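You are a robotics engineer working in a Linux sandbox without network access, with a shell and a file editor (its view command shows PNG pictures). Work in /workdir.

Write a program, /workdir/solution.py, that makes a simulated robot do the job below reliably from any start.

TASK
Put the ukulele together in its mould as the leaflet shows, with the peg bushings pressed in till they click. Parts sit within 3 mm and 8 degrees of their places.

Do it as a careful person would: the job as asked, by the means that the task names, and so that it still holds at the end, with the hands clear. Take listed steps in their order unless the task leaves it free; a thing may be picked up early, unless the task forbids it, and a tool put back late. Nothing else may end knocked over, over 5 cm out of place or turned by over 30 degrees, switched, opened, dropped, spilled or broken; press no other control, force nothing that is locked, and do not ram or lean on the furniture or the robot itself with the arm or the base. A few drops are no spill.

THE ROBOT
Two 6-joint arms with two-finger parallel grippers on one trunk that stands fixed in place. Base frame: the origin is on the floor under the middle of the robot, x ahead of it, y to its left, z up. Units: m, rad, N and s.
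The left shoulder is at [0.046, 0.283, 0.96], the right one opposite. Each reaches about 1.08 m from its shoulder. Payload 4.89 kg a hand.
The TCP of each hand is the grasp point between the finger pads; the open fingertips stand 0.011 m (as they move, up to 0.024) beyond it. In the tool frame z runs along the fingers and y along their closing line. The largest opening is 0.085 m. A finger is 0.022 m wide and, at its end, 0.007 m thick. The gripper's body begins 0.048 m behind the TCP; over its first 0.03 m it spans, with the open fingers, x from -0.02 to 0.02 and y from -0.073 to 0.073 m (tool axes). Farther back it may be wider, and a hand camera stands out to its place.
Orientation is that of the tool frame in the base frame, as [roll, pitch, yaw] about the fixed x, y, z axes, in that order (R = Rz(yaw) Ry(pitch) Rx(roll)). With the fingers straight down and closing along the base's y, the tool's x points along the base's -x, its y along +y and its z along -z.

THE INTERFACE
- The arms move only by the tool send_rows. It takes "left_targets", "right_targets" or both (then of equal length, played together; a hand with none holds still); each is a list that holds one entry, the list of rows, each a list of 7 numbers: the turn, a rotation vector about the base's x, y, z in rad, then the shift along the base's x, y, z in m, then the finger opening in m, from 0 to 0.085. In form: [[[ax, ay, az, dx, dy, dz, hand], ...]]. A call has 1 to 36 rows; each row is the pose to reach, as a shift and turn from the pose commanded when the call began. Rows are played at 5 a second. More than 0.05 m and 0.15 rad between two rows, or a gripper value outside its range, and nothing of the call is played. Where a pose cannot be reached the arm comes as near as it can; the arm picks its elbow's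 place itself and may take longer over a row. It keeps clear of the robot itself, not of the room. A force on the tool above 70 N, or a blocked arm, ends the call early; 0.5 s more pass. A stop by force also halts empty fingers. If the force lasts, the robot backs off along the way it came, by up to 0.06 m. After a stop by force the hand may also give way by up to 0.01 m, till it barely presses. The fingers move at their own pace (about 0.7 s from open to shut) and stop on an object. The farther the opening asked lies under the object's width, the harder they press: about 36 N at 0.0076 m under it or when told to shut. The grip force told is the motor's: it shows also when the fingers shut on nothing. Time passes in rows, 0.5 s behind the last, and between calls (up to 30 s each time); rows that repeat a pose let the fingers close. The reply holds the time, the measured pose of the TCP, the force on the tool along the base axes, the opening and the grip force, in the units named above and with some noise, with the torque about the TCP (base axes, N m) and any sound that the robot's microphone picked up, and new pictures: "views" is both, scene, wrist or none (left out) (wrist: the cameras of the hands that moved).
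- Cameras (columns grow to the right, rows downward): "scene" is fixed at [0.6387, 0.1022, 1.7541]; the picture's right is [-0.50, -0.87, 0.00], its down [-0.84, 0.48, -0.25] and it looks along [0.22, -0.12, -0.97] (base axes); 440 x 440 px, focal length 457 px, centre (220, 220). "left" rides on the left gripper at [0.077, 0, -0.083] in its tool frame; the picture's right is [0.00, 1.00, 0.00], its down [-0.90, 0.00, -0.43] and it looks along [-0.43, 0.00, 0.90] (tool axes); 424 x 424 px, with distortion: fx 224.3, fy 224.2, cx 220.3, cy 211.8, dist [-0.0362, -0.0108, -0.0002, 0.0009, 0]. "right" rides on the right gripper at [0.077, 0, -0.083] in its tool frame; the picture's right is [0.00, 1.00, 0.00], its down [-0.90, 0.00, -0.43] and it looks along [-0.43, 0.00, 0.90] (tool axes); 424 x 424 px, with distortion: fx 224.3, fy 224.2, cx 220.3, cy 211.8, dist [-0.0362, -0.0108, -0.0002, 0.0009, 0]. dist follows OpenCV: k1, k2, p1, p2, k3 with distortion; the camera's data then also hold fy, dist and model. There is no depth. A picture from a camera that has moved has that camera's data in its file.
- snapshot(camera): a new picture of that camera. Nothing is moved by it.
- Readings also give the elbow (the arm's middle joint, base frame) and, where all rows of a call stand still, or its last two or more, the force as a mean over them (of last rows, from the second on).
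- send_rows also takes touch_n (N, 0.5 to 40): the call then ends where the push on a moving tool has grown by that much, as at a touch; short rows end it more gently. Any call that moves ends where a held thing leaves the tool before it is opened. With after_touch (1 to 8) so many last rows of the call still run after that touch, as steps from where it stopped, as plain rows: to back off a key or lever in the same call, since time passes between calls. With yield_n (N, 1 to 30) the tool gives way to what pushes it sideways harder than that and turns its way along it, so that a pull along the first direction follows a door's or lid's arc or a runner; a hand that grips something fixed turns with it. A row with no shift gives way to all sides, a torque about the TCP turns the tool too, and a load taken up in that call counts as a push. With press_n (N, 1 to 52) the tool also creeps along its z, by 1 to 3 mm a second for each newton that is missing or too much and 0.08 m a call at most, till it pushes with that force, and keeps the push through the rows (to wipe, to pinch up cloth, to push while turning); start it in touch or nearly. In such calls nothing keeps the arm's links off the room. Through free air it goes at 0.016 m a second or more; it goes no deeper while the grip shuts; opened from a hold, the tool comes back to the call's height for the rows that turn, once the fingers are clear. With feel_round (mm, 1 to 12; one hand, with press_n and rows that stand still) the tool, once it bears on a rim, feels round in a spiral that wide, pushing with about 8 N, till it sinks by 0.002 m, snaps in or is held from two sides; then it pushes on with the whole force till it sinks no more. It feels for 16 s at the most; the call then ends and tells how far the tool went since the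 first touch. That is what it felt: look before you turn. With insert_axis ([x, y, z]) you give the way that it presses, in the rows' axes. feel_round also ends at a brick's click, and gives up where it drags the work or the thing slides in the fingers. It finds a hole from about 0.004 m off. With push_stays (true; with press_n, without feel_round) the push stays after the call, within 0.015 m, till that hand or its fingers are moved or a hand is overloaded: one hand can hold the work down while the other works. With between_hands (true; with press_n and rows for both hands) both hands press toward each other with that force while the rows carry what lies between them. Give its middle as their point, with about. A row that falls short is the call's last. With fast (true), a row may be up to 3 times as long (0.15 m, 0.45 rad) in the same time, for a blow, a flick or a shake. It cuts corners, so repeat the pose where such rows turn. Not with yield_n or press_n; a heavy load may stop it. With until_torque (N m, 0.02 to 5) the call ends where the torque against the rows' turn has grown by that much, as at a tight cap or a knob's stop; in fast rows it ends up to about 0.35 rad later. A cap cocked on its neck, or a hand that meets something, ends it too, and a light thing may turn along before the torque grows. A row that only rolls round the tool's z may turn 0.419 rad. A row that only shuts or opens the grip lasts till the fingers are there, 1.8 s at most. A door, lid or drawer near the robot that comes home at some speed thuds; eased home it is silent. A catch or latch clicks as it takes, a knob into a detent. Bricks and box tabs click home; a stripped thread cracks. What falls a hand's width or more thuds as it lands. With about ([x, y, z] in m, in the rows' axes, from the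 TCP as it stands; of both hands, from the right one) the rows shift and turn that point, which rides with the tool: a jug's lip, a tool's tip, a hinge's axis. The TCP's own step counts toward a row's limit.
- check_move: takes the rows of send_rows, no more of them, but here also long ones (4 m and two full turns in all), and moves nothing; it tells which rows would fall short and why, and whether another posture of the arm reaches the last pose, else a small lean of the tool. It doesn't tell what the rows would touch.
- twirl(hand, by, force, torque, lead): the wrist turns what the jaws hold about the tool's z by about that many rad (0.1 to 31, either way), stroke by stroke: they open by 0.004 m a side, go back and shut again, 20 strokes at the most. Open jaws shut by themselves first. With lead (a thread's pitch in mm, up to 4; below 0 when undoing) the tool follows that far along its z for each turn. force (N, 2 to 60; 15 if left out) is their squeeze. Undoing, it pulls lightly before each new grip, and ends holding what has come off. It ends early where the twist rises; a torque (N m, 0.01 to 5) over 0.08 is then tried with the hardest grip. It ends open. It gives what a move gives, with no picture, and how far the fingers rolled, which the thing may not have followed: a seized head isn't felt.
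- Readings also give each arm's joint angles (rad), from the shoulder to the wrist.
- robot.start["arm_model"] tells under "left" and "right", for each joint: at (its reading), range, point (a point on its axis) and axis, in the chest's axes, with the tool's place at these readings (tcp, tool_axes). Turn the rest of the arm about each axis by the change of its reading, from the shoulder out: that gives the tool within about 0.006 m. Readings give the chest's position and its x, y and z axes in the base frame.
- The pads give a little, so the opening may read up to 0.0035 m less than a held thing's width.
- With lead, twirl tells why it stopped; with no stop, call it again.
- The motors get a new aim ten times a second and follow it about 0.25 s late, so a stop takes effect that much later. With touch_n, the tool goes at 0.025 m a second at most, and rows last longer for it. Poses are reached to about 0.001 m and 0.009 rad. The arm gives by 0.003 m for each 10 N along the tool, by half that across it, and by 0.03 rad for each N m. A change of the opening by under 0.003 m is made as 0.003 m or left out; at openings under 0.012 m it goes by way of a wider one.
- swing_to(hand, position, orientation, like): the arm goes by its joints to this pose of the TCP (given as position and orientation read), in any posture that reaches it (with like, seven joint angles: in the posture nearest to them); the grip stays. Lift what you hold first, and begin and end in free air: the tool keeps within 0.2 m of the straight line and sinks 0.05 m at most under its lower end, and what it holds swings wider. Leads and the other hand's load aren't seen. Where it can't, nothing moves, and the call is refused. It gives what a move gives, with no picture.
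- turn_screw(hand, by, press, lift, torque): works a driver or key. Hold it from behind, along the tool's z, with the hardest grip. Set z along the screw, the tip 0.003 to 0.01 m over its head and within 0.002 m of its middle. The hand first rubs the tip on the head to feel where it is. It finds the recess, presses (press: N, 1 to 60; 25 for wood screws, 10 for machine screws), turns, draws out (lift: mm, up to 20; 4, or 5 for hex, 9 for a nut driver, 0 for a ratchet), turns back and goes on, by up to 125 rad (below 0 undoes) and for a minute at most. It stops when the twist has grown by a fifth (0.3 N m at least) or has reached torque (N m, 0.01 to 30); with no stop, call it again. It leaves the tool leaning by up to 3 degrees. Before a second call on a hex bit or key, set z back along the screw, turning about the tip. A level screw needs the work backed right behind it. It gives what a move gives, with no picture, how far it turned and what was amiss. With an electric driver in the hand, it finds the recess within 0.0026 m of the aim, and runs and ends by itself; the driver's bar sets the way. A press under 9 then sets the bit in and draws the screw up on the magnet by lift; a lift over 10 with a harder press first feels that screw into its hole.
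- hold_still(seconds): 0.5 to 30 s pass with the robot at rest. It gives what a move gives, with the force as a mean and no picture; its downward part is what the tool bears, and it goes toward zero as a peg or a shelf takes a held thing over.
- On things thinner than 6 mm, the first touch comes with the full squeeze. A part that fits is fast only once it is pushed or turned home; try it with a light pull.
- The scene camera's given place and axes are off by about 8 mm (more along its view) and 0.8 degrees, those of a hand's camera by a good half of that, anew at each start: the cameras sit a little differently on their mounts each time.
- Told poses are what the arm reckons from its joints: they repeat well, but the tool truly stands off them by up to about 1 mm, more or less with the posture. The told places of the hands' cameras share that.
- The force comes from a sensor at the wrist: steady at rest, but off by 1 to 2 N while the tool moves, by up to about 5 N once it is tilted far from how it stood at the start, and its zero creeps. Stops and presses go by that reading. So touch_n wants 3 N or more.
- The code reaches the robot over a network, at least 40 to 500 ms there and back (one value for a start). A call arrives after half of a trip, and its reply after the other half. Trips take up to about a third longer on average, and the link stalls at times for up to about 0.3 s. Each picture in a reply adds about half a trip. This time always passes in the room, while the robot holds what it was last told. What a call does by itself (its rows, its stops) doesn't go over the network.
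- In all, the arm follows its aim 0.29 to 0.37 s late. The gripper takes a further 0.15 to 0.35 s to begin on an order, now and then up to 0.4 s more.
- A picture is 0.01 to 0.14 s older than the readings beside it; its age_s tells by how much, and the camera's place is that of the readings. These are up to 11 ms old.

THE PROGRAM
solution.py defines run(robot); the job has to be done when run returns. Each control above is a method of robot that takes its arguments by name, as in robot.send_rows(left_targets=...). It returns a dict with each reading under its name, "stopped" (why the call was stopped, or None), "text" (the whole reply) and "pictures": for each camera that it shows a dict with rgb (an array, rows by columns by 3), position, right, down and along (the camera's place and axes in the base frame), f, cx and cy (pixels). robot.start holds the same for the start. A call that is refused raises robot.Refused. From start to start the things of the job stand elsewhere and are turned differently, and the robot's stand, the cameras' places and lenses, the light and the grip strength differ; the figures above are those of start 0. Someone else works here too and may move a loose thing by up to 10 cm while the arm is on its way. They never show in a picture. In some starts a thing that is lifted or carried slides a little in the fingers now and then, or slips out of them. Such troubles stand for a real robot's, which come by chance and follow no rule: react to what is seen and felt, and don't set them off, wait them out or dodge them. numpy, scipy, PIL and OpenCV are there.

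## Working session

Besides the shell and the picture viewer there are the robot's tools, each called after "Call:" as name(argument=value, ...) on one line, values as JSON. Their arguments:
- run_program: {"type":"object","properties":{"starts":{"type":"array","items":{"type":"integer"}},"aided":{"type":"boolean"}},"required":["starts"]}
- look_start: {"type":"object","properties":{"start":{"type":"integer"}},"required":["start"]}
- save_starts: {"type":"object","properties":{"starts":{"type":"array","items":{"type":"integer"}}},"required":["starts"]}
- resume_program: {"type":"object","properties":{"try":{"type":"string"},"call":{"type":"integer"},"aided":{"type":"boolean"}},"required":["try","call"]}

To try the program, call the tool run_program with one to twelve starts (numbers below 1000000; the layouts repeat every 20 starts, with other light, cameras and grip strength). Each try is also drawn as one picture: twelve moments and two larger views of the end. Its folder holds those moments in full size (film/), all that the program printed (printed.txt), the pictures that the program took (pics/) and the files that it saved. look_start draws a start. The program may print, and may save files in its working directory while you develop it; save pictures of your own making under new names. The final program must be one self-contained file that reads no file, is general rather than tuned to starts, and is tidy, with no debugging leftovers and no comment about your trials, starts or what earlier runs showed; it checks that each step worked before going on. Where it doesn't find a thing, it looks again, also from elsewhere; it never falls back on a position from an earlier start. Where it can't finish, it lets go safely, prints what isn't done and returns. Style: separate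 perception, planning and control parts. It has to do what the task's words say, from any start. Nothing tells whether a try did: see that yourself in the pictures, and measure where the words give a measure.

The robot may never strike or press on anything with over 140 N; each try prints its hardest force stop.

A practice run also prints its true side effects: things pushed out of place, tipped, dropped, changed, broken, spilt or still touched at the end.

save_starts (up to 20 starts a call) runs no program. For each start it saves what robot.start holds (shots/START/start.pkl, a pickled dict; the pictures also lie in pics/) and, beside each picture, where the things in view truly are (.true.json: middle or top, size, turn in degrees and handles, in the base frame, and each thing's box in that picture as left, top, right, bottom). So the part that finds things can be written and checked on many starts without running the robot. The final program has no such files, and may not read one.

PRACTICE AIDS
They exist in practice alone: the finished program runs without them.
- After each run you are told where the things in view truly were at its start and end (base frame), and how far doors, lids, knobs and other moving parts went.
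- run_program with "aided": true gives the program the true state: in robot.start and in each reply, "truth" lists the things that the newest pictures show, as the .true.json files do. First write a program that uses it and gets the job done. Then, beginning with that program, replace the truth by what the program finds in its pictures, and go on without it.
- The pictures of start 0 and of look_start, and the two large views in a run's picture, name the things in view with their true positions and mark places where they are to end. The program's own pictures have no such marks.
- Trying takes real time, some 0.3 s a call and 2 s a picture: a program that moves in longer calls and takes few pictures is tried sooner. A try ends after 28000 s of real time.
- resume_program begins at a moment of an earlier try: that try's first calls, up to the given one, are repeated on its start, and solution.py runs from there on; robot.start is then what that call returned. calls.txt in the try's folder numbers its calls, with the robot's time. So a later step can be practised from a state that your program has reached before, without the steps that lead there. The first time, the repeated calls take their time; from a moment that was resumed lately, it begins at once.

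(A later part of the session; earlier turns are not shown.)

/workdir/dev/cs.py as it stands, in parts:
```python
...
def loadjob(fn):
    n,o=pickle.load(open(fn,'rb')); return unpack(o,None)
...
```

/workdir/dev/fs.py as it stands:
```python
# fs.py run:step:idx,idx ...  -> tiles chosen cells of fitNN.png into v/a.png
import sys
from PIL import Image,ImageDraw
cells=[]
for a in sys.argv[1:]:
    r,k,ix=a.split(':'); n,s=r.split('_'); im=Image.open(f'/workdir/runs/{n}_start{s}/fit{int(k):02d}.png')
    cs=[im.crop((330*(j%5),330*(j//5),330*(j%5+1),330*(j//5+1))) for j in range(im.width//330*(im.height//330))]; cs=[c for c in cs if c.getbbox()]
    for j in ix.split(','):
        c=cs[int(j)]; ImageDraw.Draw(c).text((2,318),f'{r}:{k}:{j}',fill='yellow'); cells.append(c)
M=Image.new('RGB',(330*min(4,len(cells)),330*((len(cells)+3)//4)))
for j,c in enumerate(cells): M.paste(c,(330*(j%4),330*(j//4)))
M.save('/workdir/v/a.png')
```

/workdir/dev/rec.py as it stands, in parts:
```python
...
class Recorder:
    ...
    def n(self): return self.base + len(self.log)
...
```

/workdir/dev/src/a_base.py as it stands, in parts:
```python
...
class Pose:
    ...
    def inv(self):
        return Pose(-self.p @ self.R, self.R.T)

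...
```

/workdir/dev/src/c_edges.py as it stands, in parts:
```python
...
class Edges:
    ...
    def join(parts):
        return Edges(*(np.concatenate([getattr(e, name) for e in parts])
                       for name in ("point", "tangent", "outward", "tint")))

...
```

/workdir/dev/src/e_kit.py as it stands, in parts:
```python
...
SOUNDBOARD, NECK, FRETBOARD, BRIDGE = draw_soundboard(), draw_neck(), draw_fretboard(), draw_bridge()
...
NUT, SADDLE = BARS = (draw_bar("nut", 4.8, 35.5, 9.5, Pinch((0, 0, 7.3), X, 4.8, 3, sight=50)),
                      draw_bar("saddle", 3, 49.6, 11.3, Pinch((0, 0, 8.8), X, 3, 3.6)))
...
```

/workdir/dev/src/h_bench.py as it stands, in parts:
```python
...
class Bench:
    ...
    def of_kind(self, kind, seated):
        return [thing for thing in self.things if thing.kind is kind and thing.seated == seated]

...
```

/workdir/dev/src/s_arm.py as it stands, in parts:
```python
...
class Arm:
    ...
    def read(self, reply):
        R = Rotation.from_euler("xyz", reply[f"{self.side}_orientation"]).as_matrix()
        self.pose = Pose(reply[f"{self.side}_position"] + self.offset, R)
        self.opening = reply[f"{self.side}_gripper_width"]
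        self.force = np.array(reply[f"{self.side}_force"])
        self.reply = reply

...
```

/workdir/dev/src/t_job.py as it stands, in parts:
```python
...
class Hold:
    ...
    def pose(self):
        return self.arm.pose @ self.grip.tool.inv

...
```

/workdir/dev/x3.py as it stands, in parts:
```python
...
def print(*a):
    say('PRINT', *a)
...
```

View /workdir/v/a.png

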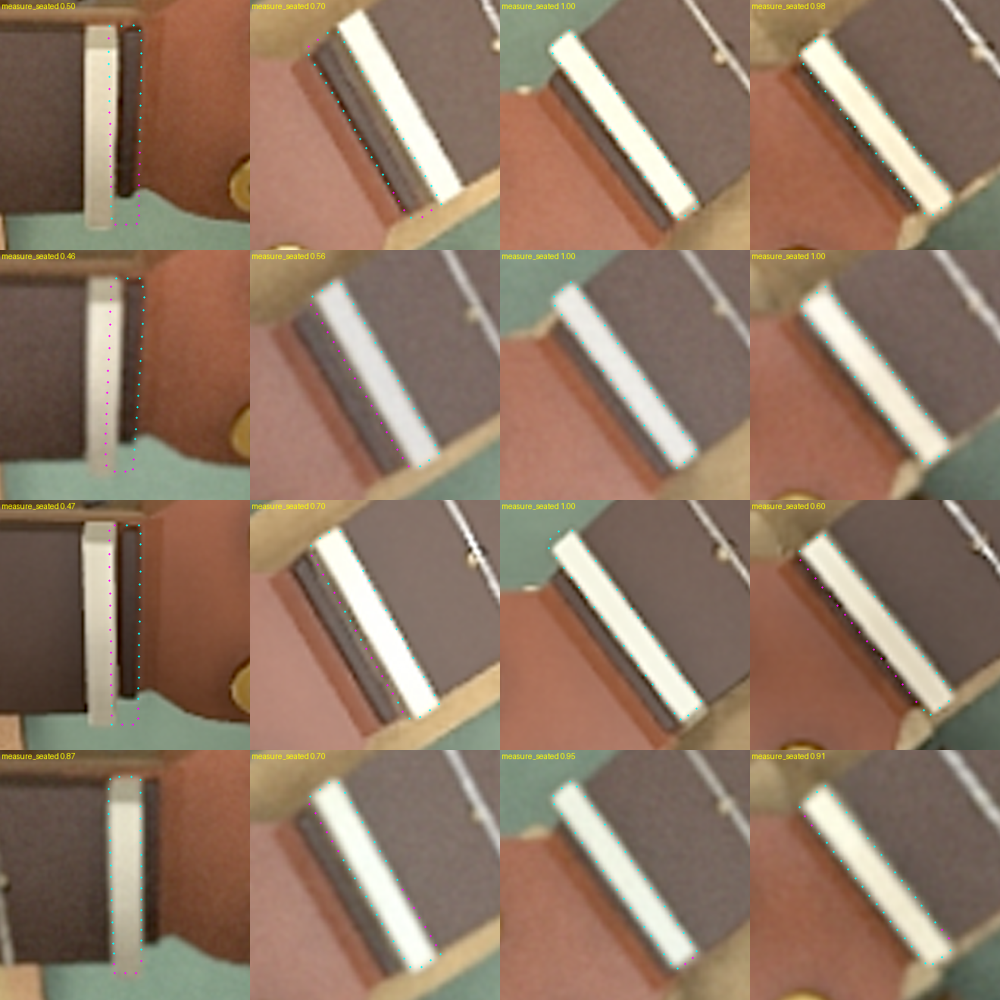

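```bash
cd /workdir/dev; cat > /tmp/a.py <<'E'
exec(open('/workdir/dev/cs.py').read())
for d in sorted(glob.glob('/workdir/runs/04[67]_*')):
    if not os.path.exists(d+'/state15.pkl'): continue
    b=loadjob(d+'/state15.pkl').bench
    f=b.of_kind(FRETBOARD,True); n=b.of_kind(NUT,True); nk=b.of_kind(NECK,True)
    if not f: continue
    tr=open(d+'/trace.txt').read(); s=tr.split('STEP 12')[1].split('STEP 13')[0].split('\n'); s2=tr.split('STEP 14')[1].split('STEP 15')[0].split('\n')
    print(d[-3:],'neck',(b.mould.inv(nk[0].pose.p)*1e3).round(1)[:2],'fb',(b.mould.inv(f[0].pose.p)*1e3-(-75.63,0,66.8)).round(1),'nut',n and (b.mould.inv(n[0].pose.p)*1e3-(-193,0,66.8)).round(1), ' '.join([l for l in s if 'seated' in l][-1].split()[1:5]),'|',' '.join([l for l in s2 if 'host' in l][0].split()[1:5]))
E
python /tmp/a.py; python fs.py 047_226:14:3,4,5,6 047_227:14:2,3,4,5
```

```text
217 neck [ 0.3 -0.2] fb [-0.5 -0.2 -0.2] nut [-1.7 -0.1  0.1] [-1.06 -0.26 -0.49 -0.17 | [-1.32 0.6 0.08 0.04
219 neck [-0.5 -0.1] fb [-0.5  1.1  0. ] nut [-1.5  0.6  0. ] [-0.11 1.18 -0.76 0.05 | [-0.7 1.36 0.26 0.06
220 neck [ 0.8 -0.6] fb [-0.1 -0.1 -0.3] nut [ 0.1  0.6 -0.6] [-1. 0.37 -0.65 0.32 | [-0.73 0.65 0.12 0.03
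221 neck [0.2 0.3] fb [-0.5 -0.3  0.3] nut [-0.4 -1.   0.5] [-0.88 -0.52 -0.77 0.23 | [-0.59 0.35 0.06 0.03
222 neck [-0.3 -0.4] fb [-0.6  0.2  0.2] nut [-1.7  1.2  0.2] [-0.4 0.52 -0.83 -0.02 | [-0.63 0.66 0.12 0.03
223 neck [ 0.2 -0.1] fb [ 0.3 -0.1  0.2] nut [ 0.2 -1.9 -0.1] [-0.17 -0.37 -0.43 0.07 | [-0.06 -0.03 -0.01 -0.01
224 neck [ 0.2 -0.3] fb [-0.6  0.2 -0.2] nut [-0.7  1.4 -0. ] [-1.09 0.72 -0.43 -0.03 | [-0.55 0.61 0.1 0.03
225 neck [-0.2  0.2] fb [-1.   0.1 -0.3] nut [ 0.6  0.8 -0.5] [-0.87 -0.07 -0.39 -0.19 | [ 0.47 0.88 0.15
226 neck [-0.7  0. ] fb [-0.2  0.2 -0.1] nut [ 0.9  1.1 -0.1] [ 0.36 0.47 -0.89 | [-0.24 1.57 0.3 0.06
227 neck [-0.6 -0.3] fb [-0.8  0.6  0. ] nut [0.8 0.4 0.1] [-0.49 0.67 -0.64 -0.7 | [ 0.44 -0.11 -0.01
228 neck [ 0.2 -0.1] fb [ 0.1 -0.1 -0. ] nut [1.2 0.3 0.2] [-0.28 -0.18 -0.58 0.28 | [-0.04 1.28 0.22 0.07
229 neck [ 0.7 -0.1] fb [ 0.5 -0.2 -0.1] nut [ 0.5 -1.2 -0.1] [-0.37 -0.14 -0.31 -0.17 | [-1.19 -0.24 -0.04 -0.
230 neck [-0.1  0. ] fb [-0.8 -0.3 -0.1] nut [-0.7  1.1 -0.1] [ -0.76 0.01 -1.18 | [ 0.13 1.87 0.35
231 neck [-0.1  0.5] fb [-0.9 -0.6  0.1] nut [ 1.5 -1.6  0.3] [-1.08 -0.78 -0.41 -0.53 | [ 0.12 1.19 0.21
232 neck [0.2 0. ] fb [ 0.6  0.  -0.4] nut [ 1.1 -0.1 -0.4] [ 0.22 -0.55 -0.68 | [-1.55 0.18 0.01 0.01
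```

View /workdir/v/a.png

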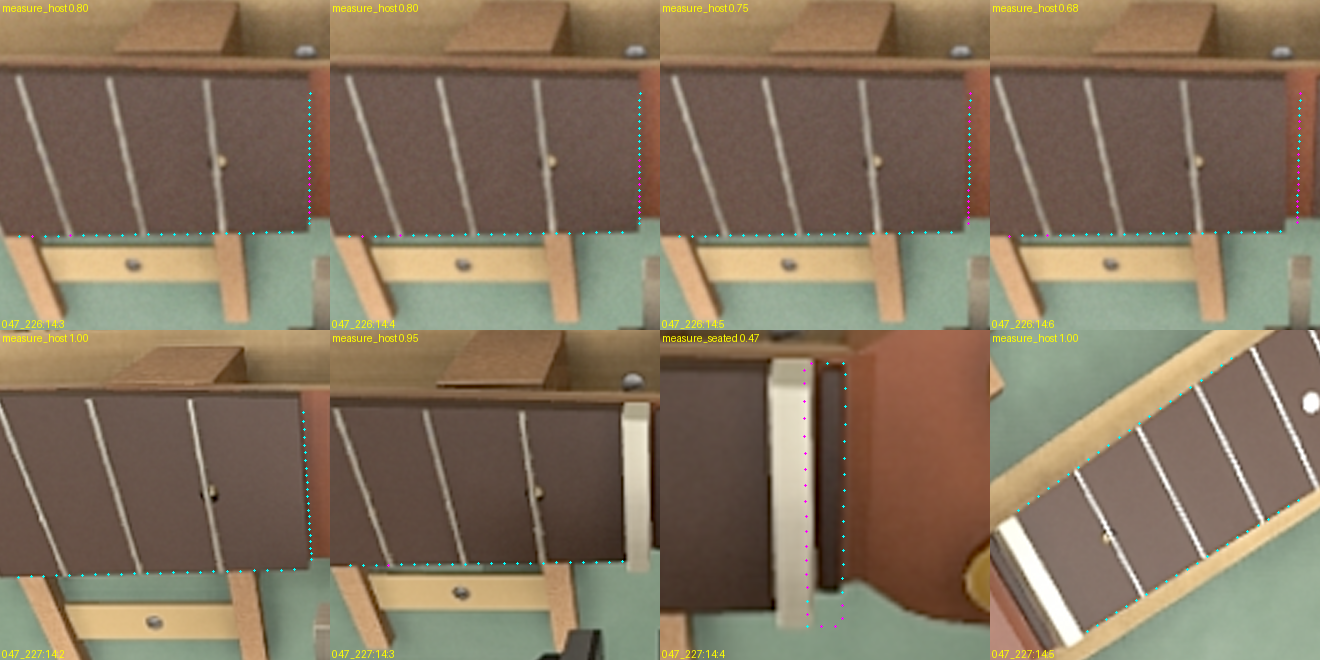

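```bash
cd /workdir/dev; wc src/*.py; cat src/t_job.py
```

```text
   111    379   3244 src/a_base.py
   178    915   7330 src/c_edges.py
    56    412   2402 src/d_hand.py
   334   2369  17594 src/e_kit.py
   158    928   7588 src/f_picture.py
   141    937   7656 src/g_search.py
   333   2150  16936 src/h_bench.py
   130    966   7107 src/i_astray.py
   103    639   4911 src/m_kinematics.py
   102    716   5555 src/n_relief.py
   423   3029  22833 src/o_grips.py
   163   1238   8124 src/p_braces.py
   154    835   7814 src/s_arm.py
   586   2954  27363 src/t_job.py
  2972  18467 146457 total


@dataclass
class Hold:
    """A part in a hand; 'up' is the direction, in the tool's frame, in which it was lifted."""
    arm: Arm
    thing: Thing
    grip: Grip
    up: np.ndarray

    @property
    def pose(self):
        return self.arm.pose @ self.grip.tool.inv

    @property
    def bulk(self):
        return self.arm.bulk(self.grip.tool.inv(part_cloud(self.thing.kind)))

    def keys(self, step):
        return self.grip.tool.inv(np.c_[np.array(step.keys) * MM, np.zeros(len(step.keys))])


HOVER = 2.5
ROUNDS, PATIENCE = 26, 12
STRADDLE = 7.5 * MM
SURVEY = {"left": [(-280, -190), (-290, 10), (-190, 85), (-80, 85), (30, 0), (-70, -200)],
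          "right": [(190, -190), (175, 10), (55, -10), (50, -215)]}


class Job:
    """The assembly, step by step."""

    def __init__(self, robot):
        self.robot = robot
        self.arms = {side: Arm(robot, side) for side in ("left", "right")}
        self.models = {side: arm.model for side, arm in self.arms.items()}
        self.bench = self.working = self.hold = None

    # ---- getting about

    def relief(self):
        return self.bench.relief(without=self.hold and self.hold.thing)

    def airspace(self):
        """What a hand has to clear in flight; things that are not of the kit count as 6 cm high."""
        return Relief(self.bench.floor + 0.06, self.bench.pieces())

    def hover(self, arm, pose):
        """Flies the empty hand to the pose, or as near to it as is clear and in reach."""
        arm.fly(arm.model.in_reach(clear_of(self.relief(), pose, arm.bulk(), 0.011)), self.airspace())

    def approach(self, arm, pose):
        """Brings the empty hand to a pose near by, over everything if it has to turn."""
        if abs(arm.model.posture(pose)[5] - arm.model.posture(arm.aim)[5]) > 0.15:
            self.hover(arm, pose)
        arm.sidle(pose)

    def draw_out(self, least=0.0):
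        """Lifts the held part out of whatever it sticks in. If it has jammed there, the hand lets go of it."""
        arm, kind = self.hold.arm, self.hold.thing.kind
        sunk = max(least, -self.relief().clearance(self.hold.pose(part_cloud(kind))))
        if sunk > 2 * MM and arm.feel(arm.model.in_reach(arm.aim.shifted(Z * sunk), 0.3).p - arm.aim.p, force=15):
            self.release()
            raise Trouble(f"the {kind.name} has jammed")

    def carry(self, target):
        """Takes the held part to where the tool has this pose, slowly and low over the bench."""
        arm, thing, bench = self.hold.arm, self.hold.thing, self.bench
        relief = Relief(bench.floor, bench.pieces(without=thing) + [bench.mould(piece) for piece in bench.CLUTTER])
        path = np.array([arm.aim.p, target.p]) if thing.kind.stand else even_path(bench, relief, arm.aim.p, target.p)
        arm.move(low_route(arm.model, relief, arm.aim, target, path, self.hold.bulk))

    def park(self, arm):
        spot_below = np.r_[arm.model.base[:2] * (1, 1.35) + (0.5, 0), self.bench.floor + 0.1]
        arm.fly(vantage(arm.model, spot_below, 0.3), self.airspace())

    def nearer_side(self, point):
        return "left" if point[1] > self.bench.mould.p[1] - 0.075 else "right"

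    def use(self, side):
        """Clears the bench for this arm."""
        if self.working not in (None, side):
            self.park(self.arms[self.working])
        self.working = side
        return self.arms[side]

    # ---- looking

    def view(self, side, point, distance):
        arm = self.use(side)
        self.hover(arm, vantage(arm.model, point, distance))
        return arm.look()

    def overview(self, side, shift=0):
        """Pictures of this arm's half of the bench."""
        return [self.view(side, self.bench.mould(np.array([u + shift, v + shift, 25]) * MM), 0.23) for u, v in SURVEY[side]]

    def locate_mould(self):
        """The mould as the scene camera has it. If it doesn't show, the hands draw back for another look."""
        scene = self.robot.start["pictures"]["scene"]
        for needed in (1.35, 1.3, 1.15):
            mould, score = find_mould(Picture(scene, told_pose(scene)))
            if score > needed:
                return mould
            for arm in self.arms.values():
                arm.go(arm.aim.shifted((-0.05, 0.06 * np.sign(arm.model.base[1]), 0.02)))
            scene = self.robot.snapshot(camera="scene")["pictures"]["scene"]
        raise Trouble("the mould is not to be seen")

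    def survey(self):
        """Finds the mould, calibrates both hand cameras on it, and finds the parts."""
        self.bench, pictures = Bench(self.locate_mould()), []
        for side, arm in self.arms.items():
            views = self.overview(side)
            arm.mount, mould, fit = calibrate(views, self.bench.mould)
            if fit.match < 0.55:
                raise Trouble("the hand's camera does not find the mould")
            if not pictures:
                self.bench = Bench(mould)
            arm.correct(self.bench.mould.p - mould.p)
            arm.model.floor = self.bench.floor
            for picture in views:
                picture.tool = picture.tool.shifted(arm.offset)
                picture.aim(arm.mount)
            pictures += views
        self.bench.take_stock(pictures)
        if any(map(self.bench.missing, self.bench.SEARCH_ORDER)):
            self.bench.take_stock(self.overview("right", -35) + self.overview("left", 35))

    def views_round(self, kind, point, phase=0):
        """Three pictures of the place where a part may lie, from directions that turn with the phase (degrees)."""
        side = self.nearer_side(point)
        self.use(side).asked = WIDEST
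        point = np.r_[point[:2], self.bench.relief().height(point, 10) + 0.005]
        return [self.view(side, point + 0.04 * heading((angle + phase) * DEG), 0.155 + kind.radius / 2)
                for angle in (70, 190, 310)]

    def look_for(self, kind, seat, last, pictures):
        """Finds a missing part: in the pictures of its last pose if it is there, else anywhere on the bench."""
        bench = self.bench
        score, thing = best_find(pictures, kind, bench, last, seat, 0.11) if pictures else (0, None)
        for shift, enough in ((15, SURE), (-25, LIKELY)):
            if score < enough:
                wide = self.overview(self.working, shift) + self.overview(other_side(self.working), shift)
                for pose in sightings(wide, kind, bench, *bench.area, 4):
                    if score < SURE:
                        other = best_find(self.views_round(kind, pose(kind.middle), shift), kind, bench, pose, seat, 0.035)
                        score, thing = max((score, thing), other, key=lambda entry: entry[0])
        if score < FAINT:
            raise Trouble(f"no {kind.name} is to be found")
        bench.add(thing)
        return thing

    def look_closely(self, arm, thing, tool):
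        """Measures a loose thing once more, from behind the pose that is to take it."""
        pictures = []
        if thing.kind.is_long:
            self.hover(arm, looking(thing.middle, 0.09 + thing.kind.radius, tool.R))
            pictures.append(arm.look())
        elif thing.astray:
            pictures.append(self.view(arm.side, thing.middle, 0.13))
        self.hover(arm, stepped_back(tool, 0.015))
        pose = relocate(thing, pictures + [arm.look()], self.bench)
        if pose is None and len(self.bench.tried(thing)) < 2:
            raise Trouble(f"the {thing.kind.name} does not show where it was")
        thing.pose = pose or thing.pose

    def sight(self):
        """Measures how the part sits in the fingers. Returns the picture, with the part hidden."""
        arm, kind, grip = self.hold.arm, self.hold.thing.kind, self.hold.grip
        picture = arm.look()
        pose = measure_held(picture, kind, self.hold.pose, grip.point, arm.pose.R @ self.hold.up)
        if pose is None:
            raise Trouble(f"the {kind.name} is not in the fingers")
        self.hold.grip = Grip(grip.pinch, pose.inv @ arm.pose)
        picture.hide(pose, kind.pieces)
        return picture

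    def find_seat(self, pictures, step, host, place, thing):
        """The pose that a part should take, as these pictures have it; 'place' is that pose in its host."""
        point = host.pose(place.p)
        for picture in pictures:
            cover(picture, [other for other in self.bench.things if other not in (host, thing)], point[2] + step.sunk * MM)
        shape = step.landmarks or (host.kind.shape if host.kind is MOULD else host.kind.shape.on_any_ground)
        return measure_host(pictures, shape, host.pose, point) @ place

    def seated_pose(self, picture, step, host, thing):
        """The pose in which a picture shows the part in its seat; None if it doesn't."""
        kind, around, picture = step.kind, picture.twin(), picture.twin()
        around.hide(host.pose @ step.seat, kind.pieces)
        seat = self.find_seat([around], step, host, step.seat, thing)
        cover(picture, [other for other in self.bench.things if other is not thing], seat(kind.corners)[:, 2].max())
        pose = measure_seated(picture, step, seat)
        if pose is None or np.linalg.norm(pose(kind.corners) - seat(kind.corners), axis=1).max() > 2.5 * MM:
            return None
        return None if kind in BARS and self.bench.discolouring([picture], kind, pose, step.sunk) > 0.6 else pose

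    # ---- taking a part and setting it down

    def pinch(self, arm, thing, grip, pose):
        """Closes the fingers on the thing, which is at this pose."""
        arm.fingers(0)
        least = 1.5 * MM if thing.astray or not grip.pinch.steady else max(grip.width - 3.5 * MM, grip.width / 2)
        if not least < arm.opening < grip.width + 2.5 * MM:
            raise Trouble(f"the fingers missed the {thing.kind.name}")
        self.hold = Hold(arm, thing, Grip(grip.pinch, pinched(grip, pose.inv @ arm.pose)), way_out(arm.pose) @ arm.pose.R)
        arm.holds = True

    def take(self, arm, thing, grip):
        """Takes a loose thing from above. For a stray one that lies low, the fingertips feel for the ground."""
        arm.asked, relief = grip.opening, self.bench.relief(without=thing)
        self.bench.note_try(thing, thing.pose @ grip.tool)
        self.look_closely(arm, thing, thing.pose @ grip.tool)
        tool = thing.pose @ grip.tool
        arm.sidle(clear_of(self.relief(), tool, arm.bulk(), 5 * MM))
        room = relief.clearance(tool(arm.bulk()))
        deeper = room + 1.5 * MM if thing.astray and room < 2 * MM else 0.0
        if arm.feel(tool.p - arm.aim.p - Z * deeper, force=4):
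            if arm.pose.p[2] > tool.p[2] + (1.5 + thing.astray) * MM:
                raise Trouble(f"the fingers met something at the {thing.kind.name}")
            arm.go(arm.aim.shifted(Z * 0.7 * MM))
        elif thing.kind.pocket and not thing.astray:
            arm.settle(tool, grip.tool.inv(grip.point)[None], 0.25 * MM, along=tool.R[:, 1])
        self.pinch(arm, thing, grip, thing.pose)
        if thing.astray:
            self.draw_out(6 * MM)

    def release(self):
        hold, self.hold = self.hold, None
        hold.thing.pose = hold.arm.held_at @ hold.grip.tool.inv
        hold.arm.loosen()

    def set_down(self, tool):
        """Carries the held part to where the tool has this pose, lowers it till it bears, and lets go."""
        arm = self.hold.arm
        self.carry(clear_of(self.relief(), tool, self.hold.bulk, 6 * MM))
        arm.feel(Z * (tool.p[2] - arm.aim.p[2] - 3 * MM), force=2.5, pace=0.002)
        self.release()

    def rise(self, arm):
        """Lifts the open hand off what it has set down."""
        arm.go(arm.model.in_reach(arm.aim.shifted(way_out(arm.aim) * 0.02), 0.3), 0.008)

    def let_go(self, planner):
        """Sets down what is held, where it came from if that is in reach, and lifts the hand clear."""
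        arm = self.hold.arm if self.hold else self.arms[self.working]
        try:
            if arm.holds:
                grip = self.hold.grip
                stops = [stop for stop in (self.hold.thing.pose, *planner.stops) if planner.setting(arm.side, grip, stop) < np.inf]
                self.set_down(stops[0] @ grip.tool if stops else arm.aim.shifted(-Z * self.relief().clearance(arm.aim(self.hold.bulk))))
        except Trouble as trouble:
            print(f"{planner.kind.name}: {trouble}")
        if self.hold:
            self.release()
        elif not arm.asked:
            arm.loosen()
        self.rise(arm)

    def ferry(self, arm, brace, plan):
        """Takes a brace aslant and sets it down on the free bench."""
        arm.asked, way = plan.opening, way_out(plan.tool) * 0.016
        self.approach(arm, plan.tool.shifted(way))
        if arm.feel(-way):
            arm.go(arm.aim.shifted(Z * 0.7 * MM))
        arm.fingers(0)
        if not 4 * MM < arm.opening < 14 * MM:
            raise Trouble(f"the fingers missed the {brace.kind.name}")
        self.hold, arm.holds = Hold(arm, brace, Grip(brace.kind.pinches[0], brace.pose.inv @ arm.pose), -Z), True
        self.set_down(plan.landing.shifted(-Z * 3 * MM))
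        arm.fingers(0.022)

    def shove(self, arm, thing, poses, drags=False):
        """Moves a part along the bench with the shut fingers; to drag it, they keep pressing on its top."""
        self.approach(arm, poses[0].shifted(Z * 0.012))
        if arm.feel(-Z * (0.017 if drags else 0.012)) and drags:
            arm.push(4, len(poses), poses[-1])
            arm.ease_off()
        elif not drags:
            arm.play(poses[1:], touch_n=12)
        thing.pose = thing.pose.shifted((arm.pose.p - poses[0].p) * (1, 1, 0))

    def bring_near(self, brace):
        """Brings a brace that lies too far off for a square grip nearer to the free bench, if there is a way."""
        model = self.models["left"]
        for has_looked in (False, True):
            ferry = plan_ferry(self.bench, model, brace)
            shove = None if ferry else plan_shove(self.bench, model, brace)
            if not ferry and not shove:
                return False
            arm, tool = self.use("left"), ferry.tool if ferry else shove[0]
            arm.asked = ferry.opening if ferry else 0.0
            if not has_looked:
                self.bench.note_try(brace, tool)
                self.look_closely(arm, brace, tool)
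        if ferry:
            self.ferry(arm, brace, ferry)
        else:
            self.shove(arm, brace, shove)
        return True

    def go_round(self, thing, planner):
        """Takes a part and sets it down in a better pose, if there is a way."""
        if plan := planner.detour():
            self.take(self.use(plan.side), thing, plan.grip)
            self.set_down(plan.goal @ self.hold.grip.tool)
        return bool(plan)

    def sweep(self, thing, planner):
        """Slides a part to a better place, if there is a way."""
        if plan := planner.sweep():
            arm = self.use(plan.side)
            arm.asked = 0.0
            self.bench.note_try(thing, plan.poses[0])
            self.hover(arm, plan.poses[0])
            self.shove(arm, thing, plan.poses, plan.drags)
        return bool(plan)

    def restage(self, thing, planner):
        """Brings a part that can't go to its seat as it lies into a better pose."""
        if not (lies_far(self.bench, thing) and self.bring_near(thing)
                or self.go_round(thing, planner) or self.sweep(thing, planner)):
            raise Trouble(f"there is no way to take the {thing.kind.name}")

    def hand_over(self, plan):
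        """Passes the held part to the other hand."""
        giver, taker, thing = self.hold.arm, self.arms[plan.side], self.hold.thing
        self.carry(plan.meeting @ self.hold.grip.tool)
        self.sight()
        pose = self.hold.pose
        tool = pose @ plan.grip.tool
        near = backed(tool, 0.05)
        if pose.apart(plan.meeting)[1] > 8 * DEG or not taker.model.reaches(tool, near):
            raise Trouble(f"the {thing.kind.name} has turned in the fingers")
        taker.asked = plan.grip.opening + RELEASE_GAP
        taker.fly(self.aside(taker, near), self.airspace())
        try:
            taker.move(straight(taker.aim, near, 0.03) + straight(near, tool, 0.008))
            self.pinch(taker, thing, plan.grip, pose)
        except Trouble:
            self.withdraw(taker)
            raise
        self.working = plan.side
        self.withdraw(giver)
        taker.fingers(0)

    @staticmethod
    def aside(arm, pose):
        """A pose above this one and toward the arm's own side."""
        return arm.model.in_reach(pose.shifted((0, 0.13 * np.sign(arm.model.base[1]), 0.07)))

    def withdraw(self, arm):
        """Takes a hand away from a part that the other one holds."""
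        arm.fingers(0.02)
        away = backed(arm.aim, 0.05)
        arm.move(straight(arm.aim, away, 0.015) + straight(away, self.aside(arm, away), 0.03))
        self.park(arm)

    # ---- putting it in

    def lower(self, step, seat, width):
        """Lowers the held part from over its seat. Returns whether it went in."""
        arm, grip = self.hold.arm, self.hold.grip
        tool = seat @ grip.tool
        depth = max(step.drop * MM, overlap(tool, (grip.width, grip.slack), self.relief())) if step.drop else -1.5 * MM

        def is_in():
            x, y, z = self.hold.pose.p - seat.p
            return z + max(0.0, np.hypot(x, y) - MM) < (depth if step.drop else step.early * MM) + 1.5 * MM

        over = (seat @ (step.lead or Pose()) @ grip.tool).shifted(Z * (step.entry + HOVER) * MM)
        arm.sidle(over)
        arm.settle(over, self.hold.keys(step), step.play * MM)
        if step.lead and (arm.feel(-Z * step.entry * MM, pace=0.002) or arm.play([tool.shifted(Z * HOVER * MM)], touch_n=6)):
            return False
        for force in (3, 6) if step.drop else (4,):
            arm.feel(Z * (tool.p[2] + depth - arm.aim.p[2]), force=force, pace=0.002)
            if is_in():
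                break
        if not is_in() and step.nudge:
            arm.push(step.nudge, 8)
            if step.kind is PEG:
                self.twist_in(is_in)
            if not is_in():
                arm.feel_round(width)
                arm.push(step.nudge, 5)
            arm.ease_off()
        if step.kind is NUT and is_in():
            self.snug_up(seat)
        return is_in()

    def snug_up(self, seat):
        """Moves the nut off the ridge behind its slot, up against the fretboard's end and down along it."""
        arm = self.hold.arm
        if abs(drift := seat.inv(self.hold.pose.p)[1]) > MM:
            arm.feel(-seat.R[:, 1] * drift, force=8)
        arm.feel(self.bench.mould.R[:, 0] * 4 * MM, force=5, pace=0.6 * MM)
        arm.feel(-Z * 4 * MM, force=6, pace=MM)

    def twist_in(self, is_in):
        """Turns a peg to and fro on its slot, till it sinks in."""
        arm, axis = self.hold.arm, Pose(self.hold.pose.p)
        local = axis.inv @ arm.aim
        for angle in np.array([1, 2, 0, -1, -2, -3, -4, -2, 0, 2, 3, 4, 2, 0]) * 7.5 * DEG:
            end = axis @ Pose(R=turn(Z * angle)) @ local
            if not is_in() and arm.model.reaches(end):
                arm.push(4, 5, end)
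                if self.hold.pose.p[2] < axis.p[2] - 0.6 * MM:
                    arm.push(8, 8)

    def rock_in(self, step, seat, short):
        """Rocks a brace into its notches, feeling for the far one's back. Returns whether it went in."""
        arm, grip = self.hold.arm, self.hold.grip
        plan = plan_rocking(arm.model, step.kind, seat, grip, short)
        if not plan:
            raise Trouble(f"the {step.kind.name} cannot be brought to its seat")
        entry, way, onward = plan
        arm.sidle(entry[0])
        arm.settle(entry[0], self.hold.keys(step), step.play * MM)
        unloaded = arm.force[2]
        arm.go(entry[1], 1.2 * MM)
        if not arm.feel(onward * (short + 3.5) * MM, force=4, pace=MM):
            return False
        miss = onward * (onward @ (arm.pose.p - way[0].p))
        if arm.play([pose.shifted(miss) for a, b in zip(way, way[1:]) for pose in straight(a, b, 1.2 * MM)]):
            return False
        bears = arm.feel(Z * ((seat @ grip.tool).p[2] - arm.aim.p[2] - 4.5 * MM), force=9, pace=0.002)
        return (bears or arm.force[2] > unloaded + 2.5) and (self.hold.pose.p - seat.p)[2] < 1.3 * MM

    def insert(self, step, host, place):
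        """Carries the held part over its seat and lowers it in. Returns the seat."""
        arm, thing, relief = self.hold.arm, self.hold.thing, self.relief()
        for attempt in range(2 if thing.kind in BRACES else 4):
            pictures = []
            for back, *aside in step.views:
                view = stepped_back(host.pose @ place @ self.hold.grip.tool, (step.entry + HOVER) * MM, back * MM)
                view = view.shifted(host.pose.R[:, :2] @ aside * MM)
                view = arm.model.in_reach(clear_of(relief, view, self.hold.bulk, 5 * MM), 0.1)
                if attempt or pictures:
                    arm.sidle(view)
                else:
                    self.carry(view)
                pictures.append(self.sight())
            seat = self.find_seat(pictures, step, host, place, thing)
            if self.rock_in(step, seat, 2.2 + attempt) if thing.kind in BRACES else self.lower(step, seat, 1 + attempt):
                return seat
            self.draw_out()
        raise Trouble(f"the {thing.kind.name} does not go in")

    def shake_down(self, arm):
        """Sways a bushing that has caught on the rim of its hole till it drops in under the fingertips."""
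        middle = arm.aim
        for offset in (0, 1, -1, 0, 1.5, -1.5, 0.5, -0.5):
            arm.fingers(STRADDLE)
            if arm.opening < STRADDLE + 2.5 * MM:
                arm.go(middle)
                return
            start = middle.shifted(ahead(middle) * offset * MM)
            arm.move([start.shifted(Z * MM), start])
            arm.fingers(0.017)
            arm.move([start.shifted(start.R[:, 1] * y * MM) for y in (1, 2, 3, 3.5, 3.5, 1, -1, -2, -3, -3.5, -3.5, 0)])
        raise Trouble("the bushing does not drop into its hole")

    def press_home(self, arm, seat):
        """Presses on a bushing's flange, a fingertip to each side of the post, till it clicks or sinks flush."""
        def height():
            return arm.pose(hand_cloud(round(STRADDLE / MM))[0])[:, 2].min() - seat(BUSHING.corners)[:, 2].max()

        arm.go(arm.aim.shifted(Z * (3.4 * MM - height())))
        over, proud = arm.aim, -np.inf
        for force in (34, 40, 46, 46):
            self.shake_down(arm)
            arm.feel(-Z * 0.008, pace=0.002)
            level = height()
            clicked, proud = level < min(proud - 1.3 * MM, 0.5 * MM), max(proud, level)
            if not clicked:
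                clicked = "snap" in arm.push(force, 9)
                arm.ease_off()
            arm.fingers(0.014)
            arm.go(over, 0.004)
            if clicked:
                return
        if level > 0:
            raise Trouble("the bushing did not click")

    def inspect(self, arm, step, host, thing):
        """Looks whether the part sits in its seat."""
        relief, kind = self.relief(), step.kind
        above = clear_of(relief, arm.aim, arm.bulk(), 0.012)
        if kind.is_long:
            arm.go(above, 0.015)
            picture = self.view(arm.side, thing.middle, 0.09 + kind.radius)
        else:
            arm.sidle(clear_of(relief, stepped_back(above, 0), arm.bulk(), 0.012))
            picture = arm.look()
        pose = self.seated_pose(picture, step, host, thing)
        if pose is None:
            raise Trouble(f"the {kind.name} does not show in its place")
        thing.pose = pose
        self.bench.blot(thing, [picture])

    def fit(self, step, thing, host, plan):
        """Takes a part, puts it in and checks that it sits."""
        if plan.fetch:
            self.take(self.use(other_side(plan.side)), thing, plan.fetch)
            self.hand_over(plan)
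        else:
            self.take(self.use(plan.side), thing, plan.grip)
        arm = self.hold.arm
        seat = self.insert(step, host, host.pose.inv @ plan.goal)
        self.release()
        thing.pose = seat
        if step.kind is BUSHING:
            self.press_home(arm, seat)
        thing.seated = True
        self.inspect(arm, step, host, thing)

    # ---- a whole step

    def look_again(self, step, host, thing):
        """Finds a part anew, be it in its seat or anywhere else."""
        kind, seat, bench = step.kind, host.pose @ step.seat, self.bench
        bench.things.remove(thing)
        pictures = self.views_round(kind, thing.middle, 40 * len(bench.tried(thing)[1:]))
        if np.hypot(*(thing.middle - seat(kind.middle))[:2]) < 0.05 and (thing.seated or kind is not BUSHING):
            poses = list(filter(None, (self.seated_pose(picture, step, host, thing) for picture in pictures)))
            if len(poses) > 1:
                bench.things.append(Thing(kind, poses[0].toward(poses[1], 0.5), seated=True))
                bench.blot(bench.things[-1], pictures[:1])
                return bench.things[-1]
        found = self.look_for(kind, seat, thing.pose, pictures)
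        found.pose = read_like(kind, found.pose, thing.pose)
        return found

    def next_part(self, step, host):
        """A loose part for the step. One that has not been seen yet is looked for."""
        for thing in self.bench.of_kind(step.kind, False):
            return thing
        self.bench.album = []
        return self.look_for(step.kind, host.pose @ step.seat, None, [])

    def do(self, step):
        """Seats one part. Whenever something goes wrong, it lets go, looks again and starts afresh.

        After every second vain try at a part where it lies, it is first slid elsewhere.
        """
        host, mishaps, self.bench.tries = self.bench.of_kind(step.host, True)[0], 0, []
        thing = self.next_part(step, host)
        self.bench.blot(thing)
        for _ in range(ROUNDS):
            planner = Planner(self.bench, self.models, thing, step, host.pose)
            try:
                if len(planner.tried) % 3 < 2 or not self.sweep(thing, planner):
                    if plan := planner.direct(thing.pose):
                        return self.fit(step, thing, host, plan)
                    self.restage(thing, planner)
                self.rise(self.arms[self.working])
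            except Trouble as trouble:
                print(f"{step.kind.name}: {trouble}")
                self.let_go(planner)
                mishaps += 1
            thing = self.look_again(step, host, thing)
            if thing.seated:
                return
            if mishaps == PATIENCE:
                break
        raise Trouble(f"the {step.kind.name} could not be put in")

    def stand_clear(self):
        if self.bench and self.working:
            self.park(self.arms[self.working])


def run(robot):
    job, steps = Job(robot), leaflet()
    try:
        job.survey()
        while steps:
            job.do(steps[0])
            steps.pop(0)
    except Trouble as trouble:
        print(f"Stopped: {trouble}. Not put in: {', '.join(step.kind.name for step in steps)}.")
    try:
        job.stand_clear()
    except Trouble as trouble:
        print(f"The hand is not clear: {trouble}.")
```

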